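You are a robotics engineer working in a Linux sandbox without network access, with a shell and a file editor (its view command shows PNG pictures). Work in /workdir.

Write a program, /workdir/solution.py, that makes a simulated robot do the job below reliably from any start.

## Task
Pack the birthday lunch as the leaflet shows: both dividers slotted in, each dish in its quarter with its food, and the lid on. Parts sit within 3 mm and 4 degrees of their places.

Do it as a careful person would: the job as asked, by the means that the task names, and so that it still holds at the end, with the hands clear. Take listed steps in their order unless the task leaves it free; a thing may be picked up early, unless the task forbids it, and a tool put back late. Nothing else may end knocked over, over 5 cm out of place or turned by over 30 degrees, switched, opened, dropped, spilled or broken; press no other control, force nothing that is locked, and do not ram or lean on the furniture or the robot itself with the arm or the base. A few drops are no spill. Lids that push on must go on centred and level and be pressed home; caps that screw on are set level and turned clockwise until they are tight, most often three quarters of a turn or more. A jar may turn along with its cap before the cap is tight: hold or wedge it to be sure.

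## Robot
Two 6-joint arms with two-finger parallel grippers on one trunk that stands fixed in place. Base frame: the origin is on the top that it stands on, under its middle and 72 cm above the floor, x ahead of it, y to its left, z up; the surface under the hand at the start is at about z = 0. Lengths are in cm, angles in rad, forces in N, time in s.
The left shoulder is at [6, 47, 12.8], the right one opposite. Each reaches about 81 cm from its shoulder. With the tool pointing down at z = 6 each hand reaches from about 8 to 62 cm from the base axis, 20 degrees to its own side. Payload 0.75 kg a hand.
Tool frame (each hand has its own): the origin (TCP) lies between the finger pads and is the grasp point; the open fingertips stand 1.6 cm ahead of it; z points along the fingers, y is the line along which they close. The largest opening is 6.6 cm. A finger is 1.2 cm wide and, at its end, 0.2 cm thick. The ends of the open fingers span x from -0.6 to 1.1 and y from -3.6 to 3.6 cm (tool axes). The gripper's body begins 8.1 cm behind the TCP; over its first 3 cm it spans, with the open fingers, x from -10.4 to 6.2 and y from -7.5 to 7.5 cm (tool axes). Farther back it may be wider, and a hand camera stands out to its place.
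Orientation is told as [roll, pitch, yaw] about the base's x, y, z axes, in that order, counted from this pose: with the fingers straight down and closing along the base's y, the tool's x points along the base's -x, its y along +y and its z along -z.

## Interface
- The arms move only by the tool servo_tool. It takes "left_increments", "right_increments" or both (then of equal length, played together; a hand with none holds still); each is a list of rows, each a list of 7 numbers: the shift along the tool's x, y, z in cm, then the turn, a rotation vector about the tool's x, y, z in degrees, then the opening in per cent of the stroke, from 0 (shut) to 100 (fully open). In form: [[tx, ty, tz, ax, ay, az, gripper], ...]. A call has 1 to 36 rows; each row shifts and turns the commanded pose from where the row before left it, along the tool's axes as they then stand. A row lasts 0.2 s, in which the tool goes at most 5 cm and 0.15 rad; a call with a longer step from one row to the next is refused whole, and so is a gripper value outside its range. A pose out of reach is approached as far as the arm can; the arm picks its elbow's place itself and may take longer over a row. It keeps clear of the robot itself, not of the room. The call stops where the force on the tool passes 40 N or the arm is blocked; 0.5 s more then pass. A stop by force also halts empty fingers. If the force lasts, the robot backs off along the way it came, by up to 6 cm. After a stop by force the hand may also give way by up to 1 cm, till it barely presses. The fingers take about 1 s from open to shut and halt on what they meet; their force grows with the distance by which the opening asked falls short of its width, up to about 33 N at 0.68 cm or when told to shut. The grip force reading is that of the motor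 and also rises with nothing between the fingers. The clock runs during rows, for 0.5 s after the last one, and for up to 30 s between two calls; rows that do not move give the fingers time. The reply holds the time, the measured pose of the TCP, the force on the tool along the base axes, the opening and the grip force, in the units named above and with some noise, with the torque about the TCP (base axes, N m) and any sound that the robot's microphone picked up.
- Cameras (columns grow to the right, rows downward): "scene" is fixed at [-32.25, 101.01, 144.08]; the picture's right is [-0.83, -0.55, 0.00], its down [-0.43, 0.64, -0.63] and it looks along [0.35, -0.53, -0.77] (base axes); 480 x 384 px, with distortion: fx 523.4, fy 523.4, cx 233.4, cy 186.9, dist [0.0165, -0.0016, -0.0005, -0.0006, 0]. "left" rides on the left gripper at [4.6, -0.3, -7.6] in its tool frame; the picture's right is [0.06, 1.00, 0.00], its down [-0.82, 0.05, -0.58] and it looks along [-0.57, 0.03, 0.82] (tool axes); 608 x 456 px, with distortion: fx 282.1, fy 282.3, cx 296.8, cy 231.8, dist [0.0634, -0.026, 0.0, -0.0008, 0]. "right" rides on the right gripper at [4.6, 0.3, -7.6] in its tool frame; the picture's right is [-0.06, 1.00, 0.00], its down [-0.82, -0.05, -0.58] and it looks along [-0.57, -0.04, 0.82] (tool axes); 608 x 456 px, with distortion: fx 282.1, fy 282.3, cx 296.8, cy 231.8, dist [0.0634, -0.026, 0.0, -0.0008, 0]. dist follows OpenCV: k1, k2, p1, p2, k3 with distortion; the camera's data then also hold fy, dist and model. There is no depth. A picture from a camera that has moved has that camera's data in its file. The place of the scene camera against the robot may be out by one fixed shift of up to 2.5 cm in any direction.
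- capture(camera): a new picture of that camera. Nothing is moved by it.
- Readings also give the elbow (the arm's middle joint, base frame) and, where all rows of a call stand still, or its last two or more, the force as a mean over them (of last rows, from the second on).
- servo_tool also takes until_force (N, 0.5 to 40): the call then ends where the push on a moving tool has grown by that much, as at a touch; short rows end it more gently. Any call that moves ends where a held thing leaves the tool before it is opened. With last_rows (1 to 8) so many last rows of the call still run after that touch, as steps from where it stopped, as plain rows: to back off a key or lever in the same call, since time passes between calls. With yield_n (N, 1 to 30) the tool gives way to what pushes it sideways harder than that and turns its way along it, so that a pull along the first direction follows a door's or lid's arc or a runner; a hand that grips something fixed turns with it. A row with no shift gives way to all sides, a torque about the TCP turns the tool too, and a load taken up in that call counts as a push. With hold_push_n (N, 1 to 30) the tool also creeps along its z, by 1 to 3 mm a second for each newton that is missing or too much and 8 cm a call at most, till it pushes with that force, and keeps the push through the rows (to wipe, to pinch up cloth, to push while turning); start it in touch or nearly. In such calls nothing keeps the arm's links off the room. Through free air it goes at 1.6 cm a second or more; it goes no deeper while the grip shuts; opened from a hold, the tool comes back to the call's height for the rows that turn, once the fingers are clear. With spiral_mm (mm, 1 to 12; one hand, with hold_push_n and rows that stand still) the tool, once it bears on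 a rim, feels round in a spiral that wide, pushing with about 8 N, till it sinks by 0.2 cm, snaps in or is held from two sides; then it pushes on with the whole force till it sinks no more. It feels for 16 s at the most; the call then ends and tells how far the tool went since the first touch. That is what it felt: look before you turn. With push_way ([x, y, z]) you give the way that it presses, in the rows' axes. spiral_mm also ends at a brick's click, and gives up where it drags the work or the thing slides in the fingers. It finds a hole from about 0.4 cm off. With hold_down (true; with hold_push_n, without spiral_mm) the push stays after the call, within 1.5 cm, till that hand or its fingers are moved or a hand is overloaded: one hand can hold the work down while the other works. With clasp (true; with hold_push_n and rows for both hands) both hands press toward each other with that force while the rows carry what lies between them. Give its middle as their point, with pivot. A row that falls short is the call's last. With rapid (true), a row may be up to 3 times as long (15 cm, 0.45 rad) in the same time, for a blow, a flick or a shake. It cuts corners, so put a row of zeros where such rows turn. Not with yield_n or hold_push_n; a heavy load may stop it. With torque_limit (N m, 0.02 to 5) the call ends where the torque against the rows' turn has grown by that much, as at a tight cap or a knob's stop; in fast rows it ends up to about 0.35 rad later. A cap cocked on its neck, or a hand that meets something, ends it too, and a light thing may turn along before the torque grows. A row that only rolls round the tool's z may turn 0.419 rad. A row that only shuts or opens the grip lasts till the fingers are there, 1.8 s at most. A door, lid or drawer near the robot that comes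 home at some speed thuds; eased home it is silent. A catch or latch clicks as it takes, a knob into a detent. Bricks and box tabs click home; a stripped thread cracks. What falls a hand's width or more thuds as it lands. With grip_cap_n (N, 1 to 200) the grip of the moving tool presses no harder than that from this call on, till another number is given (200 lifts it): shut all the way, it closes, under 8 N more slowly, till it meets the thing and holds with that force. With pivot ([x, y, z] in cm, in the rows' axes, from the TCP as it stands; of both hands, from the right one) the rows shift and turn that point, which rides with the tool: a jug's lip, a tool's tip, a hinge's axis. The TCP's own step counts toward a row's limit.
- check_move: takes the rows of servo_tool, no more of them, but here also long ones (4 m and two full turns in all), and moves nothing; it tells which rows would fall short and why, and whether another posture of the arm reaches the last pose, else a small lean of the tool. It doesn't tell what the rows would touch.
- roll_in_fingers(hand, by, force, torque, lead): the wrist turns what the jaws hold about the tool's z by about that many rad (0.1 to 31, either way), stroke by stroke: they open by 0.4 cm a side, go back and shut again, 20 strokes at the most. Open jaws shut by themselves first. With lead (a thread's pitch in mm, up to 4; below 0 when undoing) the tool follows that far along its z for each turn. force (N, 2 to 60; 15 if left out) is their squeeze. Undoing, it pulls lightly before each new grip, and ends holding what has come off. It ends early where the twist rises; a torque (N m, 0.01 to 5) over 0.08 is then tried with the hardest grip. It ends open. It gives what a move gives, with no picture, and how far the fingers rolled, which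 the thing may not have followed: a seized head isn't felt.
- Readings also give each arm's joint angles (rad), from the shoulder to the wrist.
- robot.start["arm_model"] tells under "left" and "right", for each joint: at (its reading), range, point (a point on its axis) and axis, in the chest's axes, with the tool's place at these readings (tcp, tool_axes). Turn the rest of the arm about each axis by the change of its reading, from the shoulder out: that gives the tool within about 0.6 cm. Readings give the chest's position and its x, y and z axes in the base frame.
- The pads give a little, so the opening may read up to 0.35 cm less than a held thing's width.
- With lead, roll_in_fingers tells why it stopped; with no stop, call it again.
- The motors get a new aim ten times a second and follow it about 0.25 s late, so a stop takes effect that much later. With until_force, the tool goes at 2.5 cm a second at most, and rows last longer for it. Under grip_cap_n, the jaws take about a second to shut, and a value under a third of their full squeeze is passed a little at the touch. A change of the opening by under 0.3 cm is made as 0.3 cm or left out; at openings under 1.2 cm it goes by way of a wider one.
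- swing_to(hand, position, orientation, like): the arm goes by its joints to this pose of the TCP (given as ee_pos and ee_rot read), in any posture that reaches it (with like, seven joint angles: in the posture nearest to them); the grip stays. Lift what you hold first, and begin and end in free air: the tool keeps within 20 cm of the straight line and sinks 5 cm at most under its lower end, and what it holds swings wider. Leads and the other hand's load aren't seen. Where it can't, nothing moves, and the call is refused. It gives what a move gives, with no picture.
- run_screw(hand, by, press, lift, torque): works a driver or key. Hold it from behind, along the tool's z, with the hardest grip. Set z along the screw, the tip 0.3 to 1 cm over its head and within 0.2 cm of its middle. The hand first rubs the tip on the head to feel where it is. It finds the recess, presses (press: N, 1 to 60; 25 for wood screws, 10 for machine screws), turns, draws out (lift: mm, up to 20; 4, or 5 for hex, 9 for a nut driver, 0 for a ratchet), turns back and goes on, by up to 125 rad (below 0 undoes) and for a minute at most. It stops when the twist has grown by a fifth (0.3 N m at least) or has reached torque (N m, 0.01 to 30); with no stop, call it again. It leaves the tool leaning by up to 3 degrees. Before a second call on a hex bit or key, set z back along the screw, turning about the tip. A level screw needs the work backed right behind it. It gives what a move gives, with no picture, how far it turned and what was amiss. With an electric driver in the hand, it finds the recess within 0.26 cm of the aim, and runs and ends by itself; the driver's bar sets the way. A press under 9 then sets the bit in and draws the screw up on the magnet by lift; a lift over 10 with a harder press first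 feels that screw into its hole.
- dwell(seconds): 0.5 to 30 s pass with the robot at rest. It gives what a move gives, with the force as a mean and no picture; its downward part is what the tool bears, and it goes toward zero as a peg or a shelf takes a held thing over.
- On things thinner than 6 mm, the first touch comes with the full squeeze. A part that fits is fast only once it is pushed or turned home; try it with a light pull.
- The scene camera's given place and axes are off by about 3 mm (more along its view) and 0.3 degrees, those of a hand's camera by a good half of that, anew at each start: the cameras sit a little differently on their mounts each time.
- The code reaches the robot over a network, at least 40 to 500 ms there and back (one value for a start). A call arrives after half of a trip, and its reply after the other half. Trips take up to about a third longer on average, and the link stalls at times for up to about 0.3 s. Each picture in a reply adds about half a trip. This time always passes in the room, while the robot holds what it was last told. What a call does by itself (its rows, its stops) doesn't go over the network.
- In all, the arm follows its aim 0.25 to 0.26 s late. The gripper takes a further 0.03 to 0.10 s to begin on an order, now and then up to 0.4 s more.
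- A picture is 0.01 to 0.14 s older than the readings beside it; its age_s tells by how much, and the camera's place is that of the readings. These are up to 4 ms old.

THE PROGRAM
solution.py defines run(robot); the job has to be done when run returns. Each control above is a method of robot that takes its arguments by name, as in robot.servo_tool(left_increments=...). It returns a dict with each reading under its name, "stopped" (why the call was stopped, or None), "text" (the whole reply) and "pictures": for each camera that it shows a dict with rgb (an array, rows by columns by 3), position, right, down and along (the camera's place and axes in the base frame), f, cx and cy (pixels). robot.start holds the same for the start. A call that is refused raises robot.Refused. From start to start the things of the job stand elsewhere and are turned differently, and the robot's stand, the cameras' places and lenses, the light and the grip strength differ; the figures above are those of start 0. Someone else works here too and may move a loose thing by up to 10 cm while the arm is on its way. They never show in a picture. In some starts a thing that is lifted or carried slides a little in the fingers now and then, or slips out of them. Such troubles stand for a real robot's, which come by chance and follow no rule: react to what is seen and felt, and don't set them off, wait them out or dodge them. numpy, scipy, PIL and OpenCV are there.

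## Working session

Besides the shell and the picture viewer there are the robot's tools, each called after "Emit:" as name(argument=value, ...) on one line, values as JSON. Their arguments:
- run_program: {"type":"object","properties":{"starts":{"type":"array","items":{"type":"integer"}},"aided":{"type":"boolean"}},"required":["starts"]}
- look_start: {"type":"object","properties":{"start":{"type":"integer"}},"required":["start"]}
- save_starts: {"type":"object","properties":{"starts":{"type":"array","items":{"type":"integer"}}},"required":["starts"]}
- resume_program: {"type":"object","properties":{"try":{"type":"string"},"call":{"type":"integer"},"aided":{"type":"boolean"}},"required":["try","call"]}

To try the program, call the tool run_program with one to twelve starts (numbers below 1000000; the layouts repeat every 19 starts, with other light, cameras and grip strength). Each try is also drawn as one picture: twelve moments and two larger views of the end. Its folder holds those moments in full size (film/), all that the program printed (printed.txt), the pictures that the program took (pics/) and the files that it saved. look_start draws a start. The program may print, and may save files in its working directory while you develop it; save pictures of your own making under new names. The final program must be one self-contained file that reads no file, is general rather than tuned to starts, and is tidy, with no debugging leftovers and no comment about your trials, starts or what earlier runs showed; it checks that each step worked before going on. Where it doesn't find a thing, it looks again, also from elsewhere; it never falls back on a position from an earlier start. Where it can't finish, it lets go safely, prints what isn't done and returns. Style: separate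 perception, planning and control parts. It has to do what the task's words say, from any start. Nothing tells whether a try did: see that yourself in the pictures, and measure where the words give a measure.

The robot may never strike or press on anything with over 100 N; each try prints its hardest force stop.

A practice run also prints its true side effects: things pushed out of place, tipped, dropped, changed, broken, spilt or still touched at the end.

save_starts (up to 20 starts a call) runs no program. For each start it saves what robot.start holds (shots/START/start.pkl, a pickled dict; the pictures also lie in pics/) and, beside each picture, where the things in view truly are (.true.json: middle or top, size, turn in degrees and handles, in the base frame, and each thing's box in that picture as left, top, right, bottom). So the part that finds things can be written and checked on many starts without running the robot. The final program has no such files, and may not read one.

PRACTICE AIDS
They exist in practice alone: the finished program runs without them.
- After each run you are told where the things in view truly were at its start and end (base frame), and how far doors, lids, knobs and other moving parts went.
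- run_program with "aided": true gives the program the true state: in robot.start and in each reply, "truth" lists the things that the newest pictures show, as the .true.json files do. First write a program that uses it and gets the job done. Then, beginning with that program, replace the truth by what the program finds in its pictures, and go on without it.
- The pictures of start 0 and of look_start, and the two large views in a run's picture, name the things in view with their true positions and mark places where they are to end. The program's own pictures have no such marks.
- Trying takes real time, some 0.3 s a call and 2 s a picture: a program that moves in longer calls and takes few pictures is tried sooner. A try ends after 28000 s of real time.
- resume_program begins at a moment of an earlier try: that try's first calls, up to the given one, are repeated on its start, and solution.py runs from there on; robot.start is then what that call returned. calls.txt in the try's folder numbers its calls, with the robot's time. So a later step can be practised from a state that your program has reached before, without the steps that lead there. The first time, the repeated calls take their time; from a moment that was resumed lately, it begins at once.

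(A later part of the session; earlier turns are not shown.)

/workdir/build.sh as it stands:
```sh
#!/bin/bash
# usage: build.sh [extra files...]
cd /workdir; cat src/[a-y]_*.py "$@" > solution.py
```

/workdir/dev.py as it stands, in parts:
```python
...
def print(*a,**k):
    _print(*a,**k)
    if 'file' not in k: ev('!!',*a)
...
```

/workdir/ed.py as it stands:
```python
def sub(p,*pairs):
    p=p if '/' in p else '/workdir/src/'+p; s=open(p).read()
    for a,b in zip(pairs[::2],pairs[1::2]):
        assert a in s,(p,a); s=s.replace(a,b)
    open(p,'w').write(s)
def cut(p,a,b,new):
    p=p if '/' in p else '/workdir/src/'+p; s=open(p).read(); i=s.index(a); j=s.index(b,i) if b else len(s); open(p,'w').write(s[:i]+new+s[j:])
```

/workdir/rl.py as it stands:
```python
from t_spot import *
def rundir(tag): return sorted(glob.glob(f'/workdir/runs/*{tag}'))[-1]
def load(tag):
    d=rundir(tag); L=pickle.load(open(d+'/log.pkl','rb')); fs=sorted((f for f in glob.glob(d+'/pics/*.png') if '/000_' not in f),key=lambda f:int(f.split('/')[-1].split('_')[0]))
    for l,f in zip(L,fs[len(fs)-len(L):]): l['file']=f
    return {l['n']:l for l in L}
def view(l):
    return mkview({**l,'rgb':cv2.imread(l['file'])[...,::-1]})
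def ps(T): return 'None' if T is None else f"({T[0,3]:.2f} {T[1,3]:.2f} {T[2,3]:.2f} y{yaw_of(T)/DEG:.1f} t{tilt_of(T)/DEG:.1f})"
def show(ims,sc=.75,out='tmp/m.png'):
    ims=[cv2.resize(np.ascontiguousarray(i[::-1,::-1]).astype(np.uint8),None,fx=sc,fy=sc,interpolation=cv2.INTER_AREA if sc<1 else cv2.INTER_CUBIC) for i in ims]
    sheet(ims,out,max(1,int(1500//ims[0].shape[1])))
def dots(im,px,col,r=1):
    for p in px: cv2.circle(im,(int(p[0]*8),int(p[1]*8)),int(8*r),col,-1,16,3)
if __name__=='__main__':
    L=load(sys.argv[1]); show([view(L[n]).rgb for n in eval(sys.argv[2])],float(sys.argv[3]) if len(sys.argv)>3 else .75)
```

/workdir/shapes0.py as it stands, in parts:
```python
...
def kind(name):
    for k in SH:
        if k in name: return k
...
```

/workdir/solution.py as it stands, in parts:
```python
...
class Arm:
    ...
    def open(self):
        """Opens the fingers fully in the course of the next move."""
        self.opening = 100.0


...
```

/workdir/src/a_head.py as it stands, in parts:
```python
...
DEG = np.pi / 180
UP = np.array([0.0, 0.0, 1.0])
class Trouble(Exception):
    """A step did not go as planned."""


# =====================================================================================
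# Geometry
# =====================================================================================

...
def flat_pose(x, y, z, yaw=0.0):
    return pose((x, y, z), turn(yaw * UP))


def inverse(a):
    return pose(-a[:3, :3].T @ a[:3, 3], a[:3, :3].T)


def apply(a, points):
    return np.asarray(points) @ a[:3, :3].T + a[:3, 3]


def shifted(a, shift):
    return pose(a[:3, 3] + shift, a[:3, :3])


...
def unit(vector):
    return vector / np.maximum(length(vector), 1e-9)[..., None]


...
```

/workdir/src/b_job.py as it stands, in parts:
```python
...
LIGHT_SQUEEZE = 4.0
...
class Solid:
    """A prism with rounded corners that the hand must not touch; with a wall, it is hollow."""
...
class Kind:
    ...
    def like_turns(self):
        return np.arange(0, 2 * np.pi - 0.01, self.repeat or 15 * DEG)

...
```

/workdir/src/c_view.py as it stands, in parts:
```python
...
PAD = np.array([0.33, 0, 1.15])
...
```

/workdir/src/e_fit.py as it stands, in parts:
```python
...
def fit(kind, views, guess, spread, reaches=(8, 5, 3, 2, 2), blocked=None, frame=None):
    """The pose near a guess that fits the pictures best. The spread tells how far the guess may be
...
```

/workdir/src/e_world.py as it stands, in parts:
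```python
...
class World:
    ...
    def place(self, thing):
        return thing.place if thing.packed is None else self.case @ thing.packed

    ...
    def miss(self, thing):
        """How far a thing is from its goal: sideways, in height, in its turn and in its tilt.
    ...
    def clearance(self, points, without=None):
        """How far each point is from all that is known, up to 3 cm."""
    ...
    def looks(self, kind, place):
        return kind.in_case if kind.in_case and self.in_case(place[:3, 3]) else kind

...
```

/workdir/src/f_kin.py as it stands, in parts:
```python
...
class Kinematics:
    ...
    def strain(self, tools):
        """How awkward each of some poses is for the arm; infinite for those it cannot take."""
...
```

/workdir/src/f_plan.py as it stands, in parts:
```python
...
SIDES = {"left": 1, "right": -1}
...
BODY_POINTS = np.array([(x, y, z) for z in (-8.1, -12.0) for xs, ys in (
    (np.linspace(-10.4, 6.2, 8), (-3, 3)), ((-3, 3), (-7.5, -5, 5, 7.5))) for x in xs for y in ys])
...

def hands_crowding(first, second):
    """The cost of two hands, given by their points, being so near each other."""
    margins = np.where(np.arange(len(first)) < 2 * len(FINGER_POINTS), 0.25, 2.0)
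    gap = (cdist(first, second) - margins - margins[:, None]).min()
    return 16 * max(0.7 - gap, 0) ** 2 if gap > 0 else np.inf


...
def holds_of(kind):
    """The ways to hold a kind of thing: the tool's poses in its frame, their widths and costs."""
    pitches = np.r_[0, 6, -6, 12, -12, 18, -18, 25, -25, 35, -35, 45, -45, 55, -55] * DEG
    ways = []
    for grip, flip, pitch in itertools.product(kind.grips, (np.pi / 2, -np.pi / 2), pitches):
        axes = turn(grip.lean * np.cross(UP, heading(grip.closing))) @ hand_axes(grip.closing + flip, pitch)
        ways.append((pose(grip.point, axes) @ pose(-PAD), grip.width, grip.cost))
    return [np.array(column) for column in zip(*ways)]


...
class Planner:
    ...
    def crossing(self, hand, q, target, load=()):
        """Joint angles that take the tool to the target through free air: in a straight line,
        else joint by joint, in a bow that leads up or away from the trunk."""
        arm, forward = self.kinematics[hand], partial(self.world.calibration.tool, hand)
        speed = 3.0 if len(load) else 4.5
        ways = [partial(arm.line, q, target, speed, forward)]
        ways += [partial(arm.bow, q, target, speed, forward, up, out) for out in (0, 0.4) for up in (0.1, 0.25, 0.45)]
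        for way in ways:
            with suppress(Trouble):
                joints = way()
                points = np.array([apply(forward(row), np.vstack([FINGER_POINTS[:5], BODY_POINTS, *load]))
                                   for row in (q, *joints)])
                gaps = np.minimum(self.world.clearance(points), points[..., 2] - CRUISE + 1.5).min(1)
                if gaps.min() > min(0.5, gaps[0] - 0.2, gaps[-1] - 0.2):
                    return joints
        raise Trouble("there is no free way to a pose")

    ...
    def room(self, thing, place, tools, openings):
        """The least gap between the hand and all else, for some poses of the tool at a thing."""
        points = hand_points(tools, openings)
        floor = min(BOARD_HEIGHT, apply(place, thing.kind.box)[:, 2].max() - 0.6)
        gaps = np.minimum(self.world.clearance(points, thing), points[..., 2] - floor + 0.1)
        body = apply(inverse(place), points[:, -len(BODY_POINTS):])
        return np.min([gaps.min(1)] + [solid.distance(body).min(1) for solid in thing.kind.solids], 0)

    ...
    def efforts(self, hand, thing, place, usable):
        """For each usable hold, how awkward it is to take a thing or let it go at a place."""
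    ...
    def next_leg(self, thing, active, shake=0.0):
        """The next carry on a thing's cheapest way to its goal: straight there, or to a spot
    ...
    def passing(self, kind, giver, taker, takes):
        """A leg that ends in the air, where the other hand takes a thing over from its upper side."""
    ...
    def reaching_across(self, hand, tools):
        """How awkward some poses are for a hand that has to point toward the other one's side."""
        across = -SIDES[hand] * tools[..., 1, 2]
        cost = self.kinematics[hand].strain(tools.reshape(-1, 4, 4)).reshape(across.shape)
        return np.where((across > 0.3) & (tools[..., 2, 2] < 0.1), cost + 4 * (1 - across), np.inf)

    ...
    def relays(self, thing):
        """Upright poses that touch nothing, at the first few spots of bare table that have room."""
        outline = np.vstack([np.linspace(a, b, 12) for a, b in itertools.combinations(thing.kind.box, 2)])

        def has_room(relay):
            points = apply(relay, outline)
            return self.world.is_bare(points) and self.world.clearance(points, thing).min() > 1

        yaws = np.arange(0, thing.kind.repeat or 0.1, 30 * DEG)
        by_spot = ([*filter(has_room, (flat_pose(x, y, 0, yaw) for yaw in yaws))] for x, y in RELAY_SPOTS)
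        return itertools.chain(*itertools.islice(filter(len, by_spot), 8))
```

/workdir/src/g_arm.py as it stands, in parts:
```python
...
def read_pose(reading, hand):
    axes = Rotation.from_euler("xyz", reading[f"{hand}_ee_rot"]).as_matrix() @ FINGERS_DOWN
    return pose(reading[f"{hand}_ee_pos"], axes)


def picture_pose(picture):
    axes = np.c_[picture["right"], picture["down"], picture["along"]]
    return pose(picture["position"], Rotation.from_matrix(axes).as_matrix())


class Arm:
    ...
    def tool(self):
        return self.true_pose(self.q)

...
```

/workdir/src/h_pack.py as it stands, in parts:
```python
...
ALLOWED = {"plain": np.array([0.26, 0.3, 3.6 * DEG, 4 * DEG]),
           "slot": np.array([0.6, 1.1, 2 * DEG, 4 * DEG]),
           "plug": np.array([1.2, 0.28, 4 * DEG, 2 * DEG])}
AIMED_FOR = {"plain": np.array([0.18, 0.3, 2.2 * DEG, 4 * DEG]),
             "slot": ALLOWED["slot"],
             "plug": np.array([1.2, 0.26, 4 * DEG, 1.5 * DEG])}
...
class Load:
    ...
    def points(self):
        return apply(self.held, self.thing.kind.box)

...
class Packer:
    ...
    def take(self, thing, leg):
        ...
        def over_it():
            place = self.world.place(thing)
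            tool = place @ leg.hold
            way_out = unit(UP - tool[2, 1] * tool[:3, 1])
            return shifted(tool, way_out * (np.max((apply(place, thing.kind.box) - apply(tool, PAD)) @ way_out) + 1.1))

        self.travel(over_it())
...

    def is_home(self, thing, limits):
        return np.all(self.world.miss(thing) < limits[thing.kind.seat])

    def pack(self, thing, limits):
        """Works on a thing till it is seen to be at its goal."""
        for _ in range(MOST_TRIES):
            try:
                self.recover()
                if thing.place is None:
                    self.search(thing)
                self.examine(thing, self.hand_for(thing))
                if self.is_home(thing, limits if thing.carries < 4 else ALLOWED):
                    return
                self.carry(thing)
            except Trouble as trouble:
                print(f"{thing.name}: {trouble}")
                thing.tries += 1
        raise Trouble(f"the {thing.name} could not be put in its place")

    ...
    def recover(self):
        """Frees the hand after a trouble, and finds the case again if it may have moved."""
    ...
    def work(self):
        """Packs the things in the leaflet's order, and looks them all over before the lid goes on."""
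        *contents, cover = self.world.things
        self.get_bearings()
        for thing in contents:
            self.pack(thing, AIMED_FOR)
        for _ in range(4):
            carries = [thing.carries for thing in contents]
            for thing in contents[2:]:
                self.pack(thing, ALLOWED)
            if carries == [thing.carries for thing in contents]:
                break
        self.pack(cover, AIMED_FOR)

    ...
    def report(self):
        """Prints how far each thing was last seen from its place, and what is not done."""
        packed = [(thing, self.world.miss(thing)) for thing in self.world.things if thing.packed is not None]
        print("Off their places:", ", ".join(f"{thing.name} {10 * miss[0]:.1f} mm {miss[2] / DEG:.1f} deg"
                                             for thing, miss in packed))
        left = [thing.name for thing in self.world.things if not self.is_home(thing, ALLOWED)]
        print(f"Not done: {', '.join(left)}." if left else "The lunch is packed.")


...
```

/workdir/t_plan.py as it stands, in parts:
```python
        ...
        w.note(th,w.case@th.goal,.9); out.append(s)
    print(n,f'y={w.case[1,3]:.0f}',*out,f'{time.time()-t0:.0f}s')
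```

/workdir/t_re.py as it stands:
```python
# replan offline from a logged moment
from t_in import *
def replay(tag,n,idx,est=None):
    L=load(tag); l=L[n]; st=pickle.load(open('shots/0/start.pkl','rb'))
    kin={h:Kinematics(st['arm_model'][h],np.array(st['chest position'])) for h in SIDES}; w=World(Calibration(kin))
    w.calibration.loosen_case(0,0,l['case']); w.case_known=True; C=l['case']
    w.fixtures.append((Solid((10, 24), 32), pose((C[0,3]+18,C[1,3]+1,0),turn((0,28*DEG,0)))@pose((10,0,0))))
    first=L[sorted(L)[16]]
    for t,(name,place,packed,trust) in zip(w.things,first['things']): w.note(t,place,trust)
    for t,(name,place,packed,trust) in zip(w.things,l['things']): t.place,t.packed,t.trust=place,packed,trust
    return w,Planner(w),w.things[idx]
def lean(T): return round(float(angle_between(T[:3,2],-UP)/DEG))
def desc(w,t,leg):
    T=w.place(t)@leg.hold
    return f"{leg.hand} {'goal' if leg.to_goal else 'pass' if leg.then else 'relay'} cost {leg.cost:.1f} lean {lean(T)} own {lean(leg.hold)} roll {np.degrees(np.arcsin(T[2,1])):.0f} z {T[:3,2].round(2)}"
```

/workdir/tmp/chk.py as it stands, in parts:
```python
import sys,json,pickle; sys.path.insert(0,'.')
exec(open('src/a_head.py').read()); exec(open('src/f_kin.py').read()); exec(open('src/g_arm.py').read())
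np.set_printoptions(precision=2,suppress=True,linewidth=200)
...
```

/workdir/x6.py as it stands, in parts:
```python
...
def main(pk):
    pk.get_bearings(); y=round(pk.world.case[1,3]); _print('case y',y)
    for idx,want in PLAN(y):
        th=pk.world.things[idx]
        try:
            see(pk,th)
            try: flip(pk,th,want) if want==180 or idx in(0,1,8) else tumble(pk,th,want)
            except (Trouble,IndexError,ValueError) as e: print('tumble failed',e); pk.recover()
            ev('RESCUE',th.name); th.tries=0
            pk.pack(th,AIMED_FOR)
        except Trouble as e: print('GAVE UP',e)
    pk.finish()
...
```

```bash
cd /workdir && cat > tmp/e.py <<'EOF'
from ed import *
sub('f_plan.py','''    pitches = np.r_[0, 6, -6, 12, -12, 18, -18, 25, -25, 35, -35, 45, -45, 55, -55] * DEG
''','''    pitches = [0] + [way * pitch * DEG for pitch in (6, 12, 18, 25, 35, 45, 55, 70, 90) for way in (1, -1)]
''','''def hands_crowding(''','''def way_out(tools):
    """The most upward direction in which open fingers slide off what is between them."""
    return unit(UP - tools[..., 2, 1, None] * tools[..., :3, 1])


def hands_crowding(''','''        """The least gap between the hand and all else, for some poses of the tool at a thing."""
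''','''        """The least gap between the hand and all else, for some poses of the tool at a thing.
        A hand that comes in sideways needs more, and along its whole way."""
''','''        body = apply(inverse(place), points[:, -len(BODY_POINTS):])
''','''        sideways = np.abs(tools[:, 2, 1]) > 0.2
        if sideways.any():
            swept = [points[sideways] + back * way_out(tools[sideways])[:, None] for back in np.arange(0, 4.6, 0.75)]
            gaps[sideways] = np.minimum(gaps[sideways], self.world.clearance(np.array(swept), thing).min(0) - 0.1)
        body = apply(inverse(place), points[:, -len(BODY_POINTS):])
''')
sub('h_pack.py','''            way_out = unit(UP - tool[2, 1] * tool[:3, 1])
            return shifted(tool, way_out * (np.max((apply(place, thing.kind.box) - apply(tool, PAD)) @ way_out) + 1.1))
''','''            depth = np.max((apply(place, thing.kind.box) - apply(tool, PAD)) @ way_out(tool))
            return shifted(tool, (depth + 1.1) * way_out(tool))
''')
EOF
./py tmp/e.py; cat > tmp/t.py <<'EOF'
from t_re import *
for tag,idx,ns in (('034_start117',10,(427,431,439)),('034_start116',3,(220,238,251,349))):
  for n in ns:
    try: w,pl,t=replay(tag,n,idx)
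    except KeyError: continue
    t0=time.time()
    try: leg=pl.next_leg(t,'left'); print(n,desc(w,t,leg),pl.room(t,w.place(t),(w.place(t)@leg.hold)[None],leg.width+.4).round(2),f'{time.time()-t0:.0f}s')
    except Trouble as e: print(n,e)
    holds,widths,costs=holds_of(t.kind); ev=np.ones(len(holds),bool); P=w.place(t)
    for h in SIDES:
        e=pl.efforts(h,t,P,ev); k=np.argsort(e)[:5]; print('   ',h,np.isfinite(e).sum(),[(round(float(e[i]),1),lean(P@holds[i]),lean(holds[i]),float(pl.room(t,P,(P@holds[i])[None],widths[i]+.4)[0].round(2))) for i in k if np.isfinite(e[i])])
EOF
./py tmp/t.py
```

```text
427 left pass cost 2.8 lean 1 own 90 roll -1 z [-0.01 -0.01 -1.  ] [1.03] 1s
    left 7 [(0.0, 1, 90, 1.04), (0.0, 1, 90, 1.03), (0.0, 1, 90, 1.04), (0.9, 20, 70, 0.89), (0.9, 20, 70, 0.89)]
    right 0 []
431 left pass cost 2.9 lean 1 own 90 roll 1 z [-0.    0.01 -1.  ] [1.08] 1s
    left 8 [(0.0, 1, 90, 1.08), (0.0, 1, 90, 1.08), (0.0, 1, 90, 1.08), (0.8, 20, 70, 0.93), (0.9, 20, 70, 0.94)]
    right 0 []
439 left goal cost 14.4 lean 35 own 55 roll -5 z [ 0.55 -0.16 -0.82] [0.79] 1s
    left 17 [(0.0, 5, 90, 1.01), (0.0, 5, 90, 1.0), (0.0, 5, 90, 1.0), (0.7, 20, 70, 0.85), (0.7, 20, 70, 0.86)]
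    right 0 []
220 right goal cost 19.7 lean 42 own 45 roll 33 z [-0.37  0.56 -0.74] [-0.18] 1s
    left 1 [(9.7, 24, 90, -0.24)]
    right 3 [(7.8, 19, 70, -0.2), (8.6, 24, 90, -0.24), (9.3, 42, 45, -0.18)]
238 right goal cost 19.8 lean 42 own 45 roll 33 z [-0.37  0.56 -0.74] [-0.18] 1s
    left 2 [(9.3, 24, 90, -0.22), (9.7, 24, 90, -0.24)]
    right 4 [(7.3, 19, 70, -0.18), (8.2, 24, 90, -0.22), (9.4, 42, 45, -0.18), (9.8, 24, 90, -0.24)]
251 right goal cost 16.8 lean 38 own 45 roll -25 z [-0.28  0.55 -0.79] [-0.21] 1s
    left 2 [(8.5, 28, 90, -0.14), (10.1, 28, 90, -0.21)]
    right 7 [(5.1, 25, 70, -0.04), (6.9, 28, 90, -0.14), (7.2, 31, 55, -0.14), (7.4, 25, 70, -0.18), (9.2, 28, 90, -0.21)]
349 right goal cost 16.2 lean 36 own 45 roll -29 z [-0.37  0.46 -0.8 ] [-0.18] 1s
    left 0 []
    right 4 [(8.1, 32, 55, -0.18), (8.2, 32, 55, -0.18), (8.6, 36, 45, -0.18), (8.9, 29, 70, -0.23)]
```

```bash
cd /workdir && cat acc.py | head -30; ./py acc.py 034 2>&1 | tail -30
```

```text
# accuracy of placements: truth against goal, measurement against truth
from rl import *
import re
GO={}
for t in leaflet_steps(): GO.setdefault(t.name,[]).append(t.goal)
def collect(tags):
  rows=[]
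  for d in sorted(sum((glob.glob(f'/workdir/runs/{t}*') for t in tags),[])):
    L={l['n']:l for l in pickle.load(open(d+'/log.pkl','rb'))}; name=None; took=None
    for line in open(d+'/events.txt'):
        m=re.match(r'(\d+) (?:locate|seated) (.*?) ([lr]) (\S+)/',line)
        if m: name,hand,score=m[2],m[3],float(m[4])
        if 'took' in line: took=line.split()[2]
        m=re.match(r'(\d+) +home (\w+) \[(.*?)\] \((\S+) (\S+) (\S+) y(\S+)',line)
        if m and int(m[1]) in L and name in GO and 'divider' not in name and name!='lid':
            l=L[int(m[1])]; T=l['truth'] or []; c=[t for t in T if 'case' in t['name']]
            meas=np.array([float(m[4]),float(m[5])])
            if not c: continue
            cy=yaw_of(l['case']); cy=np.clip(cy,(c[0]['yaw']-.5)*DEG,(c[0]['yaw']+.5)*DEG)
            C=flat_pose(*c[0]['centre'][:2],0,cy)
            o=[(apply(inverse(C),t['centre'])[:2],t) for t in T if t['name']==NAMES[name]]
            if not o: continue
            tr,t=min(o,key=lambda p:length(p[0]-meas)); g=min((G[:2,3] for G in GO[name]),key=lambda g:length(g-meas))
            if length(tr-meas)>1: continue
            rows.append(dict(run=d.split('/')[-1],n=int(m[1]),name=name,hand=hand,score=score,meas=meas-g,true=tr-g,took=took,g=g,ok=m[2]=='True',yaw=wrap(t['yaw']*DEG-cy-float(m[7])*DEG,np.pi)/DEG)); took=None
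  return rows
if __name__=='__main__':
  R=collect(sys.argv[1:])
  for key in sorted({(r['name'],tuple(r['g'].round(1).tolist())) for r in R}):
    s=[r for r in R if (r['name'],tuple(r['g'].round(1).tolist()))==key]
blue dish  (-5.8, 4.7) n24 meas-true [0.04 0.02] sd [0.04 0.05] | placed n12 med [-0.03  0.02] sd [0.04 0.06] | final rms 0.07 top [0.1  0.12 0.12]
green dish (5.8, -4.7) n28 meas-true [ 0.03 -0.01] sd [0.05 0.06] | placed n16 med [ 0.03 -0.03] sd [0.13 0.09] | final rms 0.11 top [0.13 0.18 0.2 ]
omelette   (3.8, -4.7) n28 meas-true [ 0.03 -0.  ] sd [0.03 0.06] | placed n16 med [ 0.04 -0.01] sd [0.11 0.09] | final rms 0.12 top [0.12 0.16 0.26]
omelette   (7.8, -4.7) n27 meas-true [ 0.01 -0.  ] sd [0.05 0.07] | placed n15 med [-0.03  0.02] sd [0.09 0.13] | final rms 0.14 top [0.17 0.21 0.21]
pink dish  (-5.8, -4.7) n24 meas-true [-0.   -0.01] sd [0.05 0.05] | placed n12 med [ 0.06 -0.02] sd [0.05 0.06] | final rms 0.11 top [0.12 0.13 0.24]
pumpkin    (5.8, 4.7) n31 meas-true [0.02 0.02] sd [0.05 0.05] | placed n19 med [ 0.07 -0.04] sd [0.15 0.12] | final rms 0.15 top [0.18 0.19 0.29]
rice       (-5.8, -4.7) n28 meas-true [ 0. -0.] sd [0.06 0.05] | placed n16 med [-0.01 -0.02] sd [0.12 0.08] | final rms 0.13 top [0.17 0.18 0.2 ]
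salmon     (-5.8, 4.7) n29 meas-true [-0. -0.] sd [0.05 0.05] | placed n17 med [-0.    0.02] sd [0.19 0.08] | final rms 0.12 top [0.14 0.16 0.23]
white dish (5.8, 4.7) n25 meas-true [0.04 0.01] sd [0.03 0.05] | placed n13 med [-0.01 -0.02] sd [0.03 0.08] | final rms 0.13 top [0.2  0.21 0.25]
```

```bash
cd /workdir && cat > tmp/e.py <<'EOF'
from ed import *
sub('h_pack.py','''    def is_home(self, thing, limits):
        return np.all(self.world.miss(thing) < limits[thing.kind.seat])

    def pack(self, thing, limits):
''','''    def is_home(self, thing, leniency):
        """Whether a thing is as near its goal as is aimed for (leniency 0) or as is allowed (1)."""
        aimed_for, allowed = AIMED_FOR[thing.kind.seat], ALLOWED[thing.kind.seat]
        return np.all(self.world.miss(thing) < aimed_for + leniency * (allowed - aimed_for))

    def pack(self, thing, leniency=0.0):
''','self.is_home(thing, limits if thing.carries < 4 else ALLOWED)','self.is_home(thing, max(leniency, np.clip(thing.carries / 2 - 1.5, 0, 1)))',
'''            self.pack(thing, AIMED_FOR)
''','''            self.pack(thing)
''','self.pack(thing, ALLOWED)','self.pack(thing, 0.5)','self.pack(cover, AIMED_FOR)','self.pack(cover)','self.is_home(thing, ALLOWED)','self.is_home(thing, 1.0)')
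sub('/workdir/x6.py','pk.pack(th,AIMED_FOR)','pk.pack(th)')
EOF
./py tmp/e.py; for f in runs/0[123]*/texts.txt; do grep -H "held thing left" $f | head -3 | while read l; do d=${l%%/texts*}; n=$(echo "$l" | sed 's/.*txt:\([0-9]*\) .*/\1/'); echo "$d $n $(echo "$l" | grep -o 'pos=[^]]*]') $(grep -h "^$n !!" $d/events.txt | cut -c1-75 | head -1) prev: $(grep "^$((n-1)) " $f | cut -d' ' -f2,5-7)"; done; done | cut -c6-220; ls -d runs/0[123]* | wc -l
```

```text
021_start1 47 pos=[30.01, -34.8, 9.7] 47 !! long divider: the right arm stopped: stopped in row 5 (right hand): t prev: servo_tool pos=[30.13, -34.78, 4.6]
021_start19 45 pos=[30.84, -20.26, 10.08] 45 !! long divider: the right arm stopped: stopped in row 5 (right hand): t prev: servo_tool pos=[30.88, -20.33, 4.46]
021_start19 63 pos=[28.08, -20.57, 10.39] 63 !! long divider: the right arm stopped: stopped in row 5 (right hand): t prev: servo_tool pos=[28.0, -20.51, 4.47]
021_start19 91 pos=[31.06, -20.25, 10.88] 91 !! long divider: the right arm stopped: stopped in row 5 (right hand): t prev: servo_tool pos=[30.96, -20.42, 4.52]
023_start5 928 pos=[30.71, -43.04, 9.56] 928 !! lid: the right arm stopped: stopped in row 5 (right hand): the held  prev: servo_tool pos=[30.77, -43.27, 2.93]
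027_start68 426 pos=[30.65, 18.92, 9.85] 426 !! pumpkin: the left arm stopped: stopped in row 10 (left hand): the he prev: capture pos=None F=None w=None
027_start68 444 pos=[30.49, 28.17, 10.16] 444 !! pumpkin: the left arm stopped: stopped in row 5 (left hand): the hel prev: servo_tool pos=[30.43, 28.37, 3.66]
027_start69 506 pos=[31.67, 26.48, 11.57] 506 !! pumpkin: the left arm stopped: stopped in row 6 (left hand): the hel prev: capture pos=None F=None w=None
027_start69 525 pos=[25.31, 19.41, 9.75] 525 !! pumpkin: the left arm stopped: stopped in row 5 (left hand): the hel prev: capture pos=None F=None w=None
027_start72 579 pos=[28.9, 26.03, 10.51] 579 !! salmon: the left arm stopped: stopped in row 13 (left hand): the hel prev: capture pos=None F=None w=None
027_start72 836 pos=[31.02, -13.63, 10.5] 836 !! pumpkin: the right arm stopped: stopped in row 5 (right hand): the h prev: servo_tool pos=[31.01, -13.69, 4.08]
030_start59 238 pos=[12.08, 0.24, 10.98] 238 !! white dish: the right arm stopped: stopped in row 5 (right hand): th prev: servo_tool pos=[12.19, 0.3, 3.73]
030_start72 492 pos=[34.26, 43.81, 9.61] 492 !! pumpkin: the left arm stopped: stopped in row 5 (left hand): the hel prev: servo_tool pos=[34.03, 43.66, 2.55]
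034_start116 209 pos=[23.57, -9.52, 10.27] 209 !! white dish: the right arm stopped: stopped in row 11 (right hand): t prev: capture pos=None F=None w=None
034_start117 416 pos=[34.07, 16.86, 9.99] 416 !! pumpkin: the left arm stopped: stopped in row 22 (left hand): the he prev: capture pos=None F=None w=None
034_start117 573 pos=[28.32, -15.0, 10.37] 573 !! lid: the right arm stopped: stopped in row 9 (right hand): the held  prev: capture pos=None F=None w=None
87
```

```bash
cd /workdir && ./build.sh && awk 'length>120{print FILENAME":"FNR": "length}' src/*.py; cat > tmp/t.py <<'EOF'
import ast,re,collections
s=open('/workdir/solution.py').read(); T=ast.parse(s); words=collections.Counter(re.findall(r'\w+',re.sub(r'"""[\s\S]*?"""|#.*','',s)))
for n in ast.walk(T):
    names=[]
    if isinstance(n,(ast.FunctionDef,ast.ClassDef)): names=[n.name]
    elif isinstance(n,ast.alias): names=[n.asname or n.name]
    elif isinstance(n,ast.Name) and isinstance(n.ctx,ast.Store): names=[n.id]
    elif isinstance(n,ast.Attribute) and isinstance(n.ctx,ast.Store): names=[n.attr]
    for x in names:
        if words[x]<2 and x not in('run','_'): print('unused',x)
for f in ast.walk(T):
    if isinstance(f,ast.FunctionDef):
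        loads={n.id for n in ast.walk(f) if isinstance(n,ast.Name) and isinstance(n.ctx,ast.Load)}
        st={n.id for n in ast.walk(f) if isinstance(n,ast.Name) and isinstance(n.ctx,ast.Store)}|{a.arg for a in f.args.args}
        for x in st-loads-{'_','self'}: print('local unused',f.name,x)
EOF
./py tmp/t.py; grep -n -i -E "start[s ]|trial|earlier|debug|run [0-9]" solution.py | grep -E '#|"""' | head
```

```text
src/b_job.py:250: 121
src/e_world.py:191: 122
src/f_plan.py:18: 122
src/f_plan.py:19: 123
src/f_plan.py:123: 125
src/f_plan.py:199: 124
src/f_plan.py:212: 122
src/f_plan.py:229: 123
src/g_arm.py:32: 123
```

```bash
cd /workdir && awk 'length>120{print FILENAME":"FNR": "$0}' src/*.py; sed -n '16,20p' src/f_plan.py
```

```text
src/b_job.py:250:     return Kind("rice", patches, [Solid((1.95, 1.95), 3.2, 1.95)], grips, 72 * DEG, "plain", LIGHT_SQUEEZE, topping=plum)
src/e_world.py:191:             return fit(self.looks(kind, seed), views, seed, (1, 1, 0.5, 0.15, 0.15, 0.3), (14, 9, 6, 4, 3, 2, 2), blocked)
src/f_plan.py:18: RELAY_SPOTS = [(x, side * y) for x, y in ((11.5, 0), (11.5, 5), (11.5, 10), (11.5, 18), (9, 9), (18, 0), (25, 0), (32, 0),
src/f_plan.py:19:                                          (37, 0), (18, 7), (25, 7), (35, 6), (9, 13)) for side in (1, -1) if y or side > 0]
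src/f_plan.py:123:             cost += np.where(gaps > 0.8, 0.4 * self.kinematics[hand].strain(tools) + 0.5 * np.maximum(1.7 - gaps, 0), np.inf)
src/f_plan.py:199:             legs += [self.passing(thing.kind, giver, taker, takes[giver]) for giver, taker in itertools.permutations(SIDES)]
src/f_plan.py:212:         gets = self.reaching_across(taker, places[:, None] @ holds[seconds]) + (costs + (lean / (24 * DEG)) ** 2)[seconds]
src/f_plan.py:229:         spots = [(relay @ flat_pose(0, 0, 0, yaw), 1) for relay in self.relays(thing) for yaw in thing.kind.like_turns[:5]]
src/g_arm.py:32:         self.given_mount = self.mount = inverse(read_pose(robot.start, hand)) @ picture_pose(robot.start["pictures"][hand])
# Points of the table to search over on the left, and spots where a thing may be put down on its way.
LOOKOUTS = ((14, 14), (29, 12), (34, 36), (42, 14), (22, 34), (22, 58), (40, 56), (8, 26))
RELAY_SPOTS = [(x, side * y) for x, y in ((11.5, 0), (11.5, 5), (11.5, 10), (11.5, 18), (9, 9), (18, 0), (25, 0), (32, 0),
                                         (37, 0), (18, 7), (25, 7), (35, 6), (9, 13)) for side in (1, -1) if y or side > 0]
RELAY_COST = 5.0
```

```bash
cd /workdir && cat > tmp/e.py <<'EOF'
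from ed import *
sub('b_job.py','''    return Kind("rice", patches, [Solid((1.95, 1.95), 3.2, 1.95)], grips, 72 * DEG, "plain", LIGHT_SQUEEZE, topping=plum)
''','''    solids = [Solid((1.95, 1.95), 3.2, 1.95)]
    return Kind("rice", patches, solids, grips, 72 * DEG, "plain", LIGHT_SQUEEZE, topping=plum)
''')
sub('e_world.py','''            return fit(self.looks(kind, seed), views, seed, (1, 1, 0.5, 0.15, 0.15, 0.3), (14, 9, 6, 4, 3, 2, 2), blocked)
''','''            spread = (1, 1, 0.5, 0.15, 0.15, 0.3)
            return fit(self.looks(kind, seed), views, seed, spread, (14, 9, 6, 4, 3, 2, 2), blocked)
''')
cut('f_plan.py','# Points of the table to search over','RELAY_COST =','''# Points of the table to search over, and spots where a thing may be put down on its way.
# Both are given for the left side, and hold mirrored for the right.
LOOKOUTS = ((14, 14), (29, 12), (34, 36), (42, 14), (22, 34), (22, 58), (40, 56), (8, 26))
RELAY_SPOTS = ((11.5, 0), (11.5, 5), (11.5, 10), (11.5, 18), (9, 9), (18, 0), (25, 0), (32, 0), (37, 0),
               (18, 7), (25, 7), (35, 6), (9, 13))
''')
sub('f_plan.py','''            cost += np.where(gaps > 0.8, 0.4 * self.kinematics[hand].strain(tools) + 0.5 * np.maximum(1.7 - gaps, 0), np.inf)
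''','''            cost += 0.4 * self.kinematics[hand].strain(tools)
            cost += np.where(gaps > 0.8, 0.5 * np.maximum(1.7 - gaps, 0), np.inf)
''','''            legs += [self.passing(thing.kind, giver, taker, takes[giver]) for giver, taker in itertools.permutations(SIDES)]
''','''            for giver, taker in itertools.permutations(SIDES):
                legs.append(self.passing(thing.kind, giver, taker, takes[giver]))
''','''        gets = self.reaching_across(taker, places[:, None] @ holds[seconds]) + (costs + (lean / (24 * DEG)) ** 2)[seconds]
''','''        gets = self.reaching_across(taker, places[:, None] @ holds[seconds])
        gets += (costs + (lean / (24 * DEG)) ** 2)[seconds]
''','''        spots = [(relay @ flat_pose(0, 0, 0, yaw), 1) for relay in self.relays(thing) for yaw in thing.kind.like_turns[:5]]
''','''        spots = [(relay @ flat_pose(0, 0, 0, yaw), 1)
                 for relay, yaw in itertools.product(self.relays(thing), thing.kind.like_turns[:5])]
''','''        by_spot = ([*filter(has_room, (flat_pose(x, y, 0, yaw) for yaw in yaws))] for x, y in RELAY_SPOTS)
''','''        spots = dict.fromkeys((x, y * side) for x, y in RELAY_SPOTS for side in SIDES.values())
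        by_spot = ([*filter(has_room, (flat_pose(x, y, 0, yaw) for yaw in yaws))] for x, y in spots)
''')
sub('g_arm.py','''        self.given_mount = self.mount = inverse(read_pose(robot.start, hand)) @ picture_pose(robot.start["pictures"][hand])
''','''        self.given_mount = inverse(read_pose(robot.start, hand)) @ picture_pose(robot.start["pictures"][hand])
        self.mount = self.given_mount
''')
sub('a_head.py','''    """A step did not go as planned."""
''','''    """A step did not go as planned."""


# A picture that makes no sense may also end a fit in a numerical error.
SETBACKS = (Trouble, ValueError, cv2.error)
''')
sub('h_pack.py','''            except Trouble as trouble:
                print(f"{thing.name}: {trouble}")''','''            except SETBACKS as trouble:
                print(f"{thing.name}: {trouble}")''','''        with suppress(Trouble):
            self.recover()
        with suppress(Trouble):
            if self.load:''','''        with suppress(*SETBACKS):
            self.recover()
        with suppress(*SETBACKS):
            if self.load:''','''    except Trouble as trouble:
        print(f"Stopped, since {trouble}.")''','''    except SETBACKS as trouble:
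        print(f"Stopped: {trouble}.")''')
EOF
./py tmp/e.py; awk 'length>120{print FILENAME":"FNR": "$0}' src/*.py; ./build.sh dev.py && ./py -c "import solution" && rm -f events.txt; ./py t_plan.py 1 3 8
```

```text
1 y=-18 lo:r0(1) sh:r0(1) pi:r18(2) wh:l0(5)r0(0) gr:l4(6)r7(1) bl:l4(6)r7(2) om:l0(6)r0(1) om:r12(3) sa:l0(6)r0(1) ri:l25(5) pu:l0(6)r6(1) li:r0(0) 8s
3 y=-1 lo:r0(1) sh:r0(1) pi:l0(0) wh:l18(2) gr:l7(3) bl:l7(1) om:l12(3) om:l0(2) sa:l6(0) ri:l6(2) pu:l55(14) li:r0(0) 3s
8 y=15 lo:l12(1) sh:l18(4) pi:l0(0) wh:l0(0) gr:l7(1) bl:l7(1) om:l18(2) om:l35(8) sa:l6(0) ri:l6(2) pu:l6(1) li:r35(5) 4s
```

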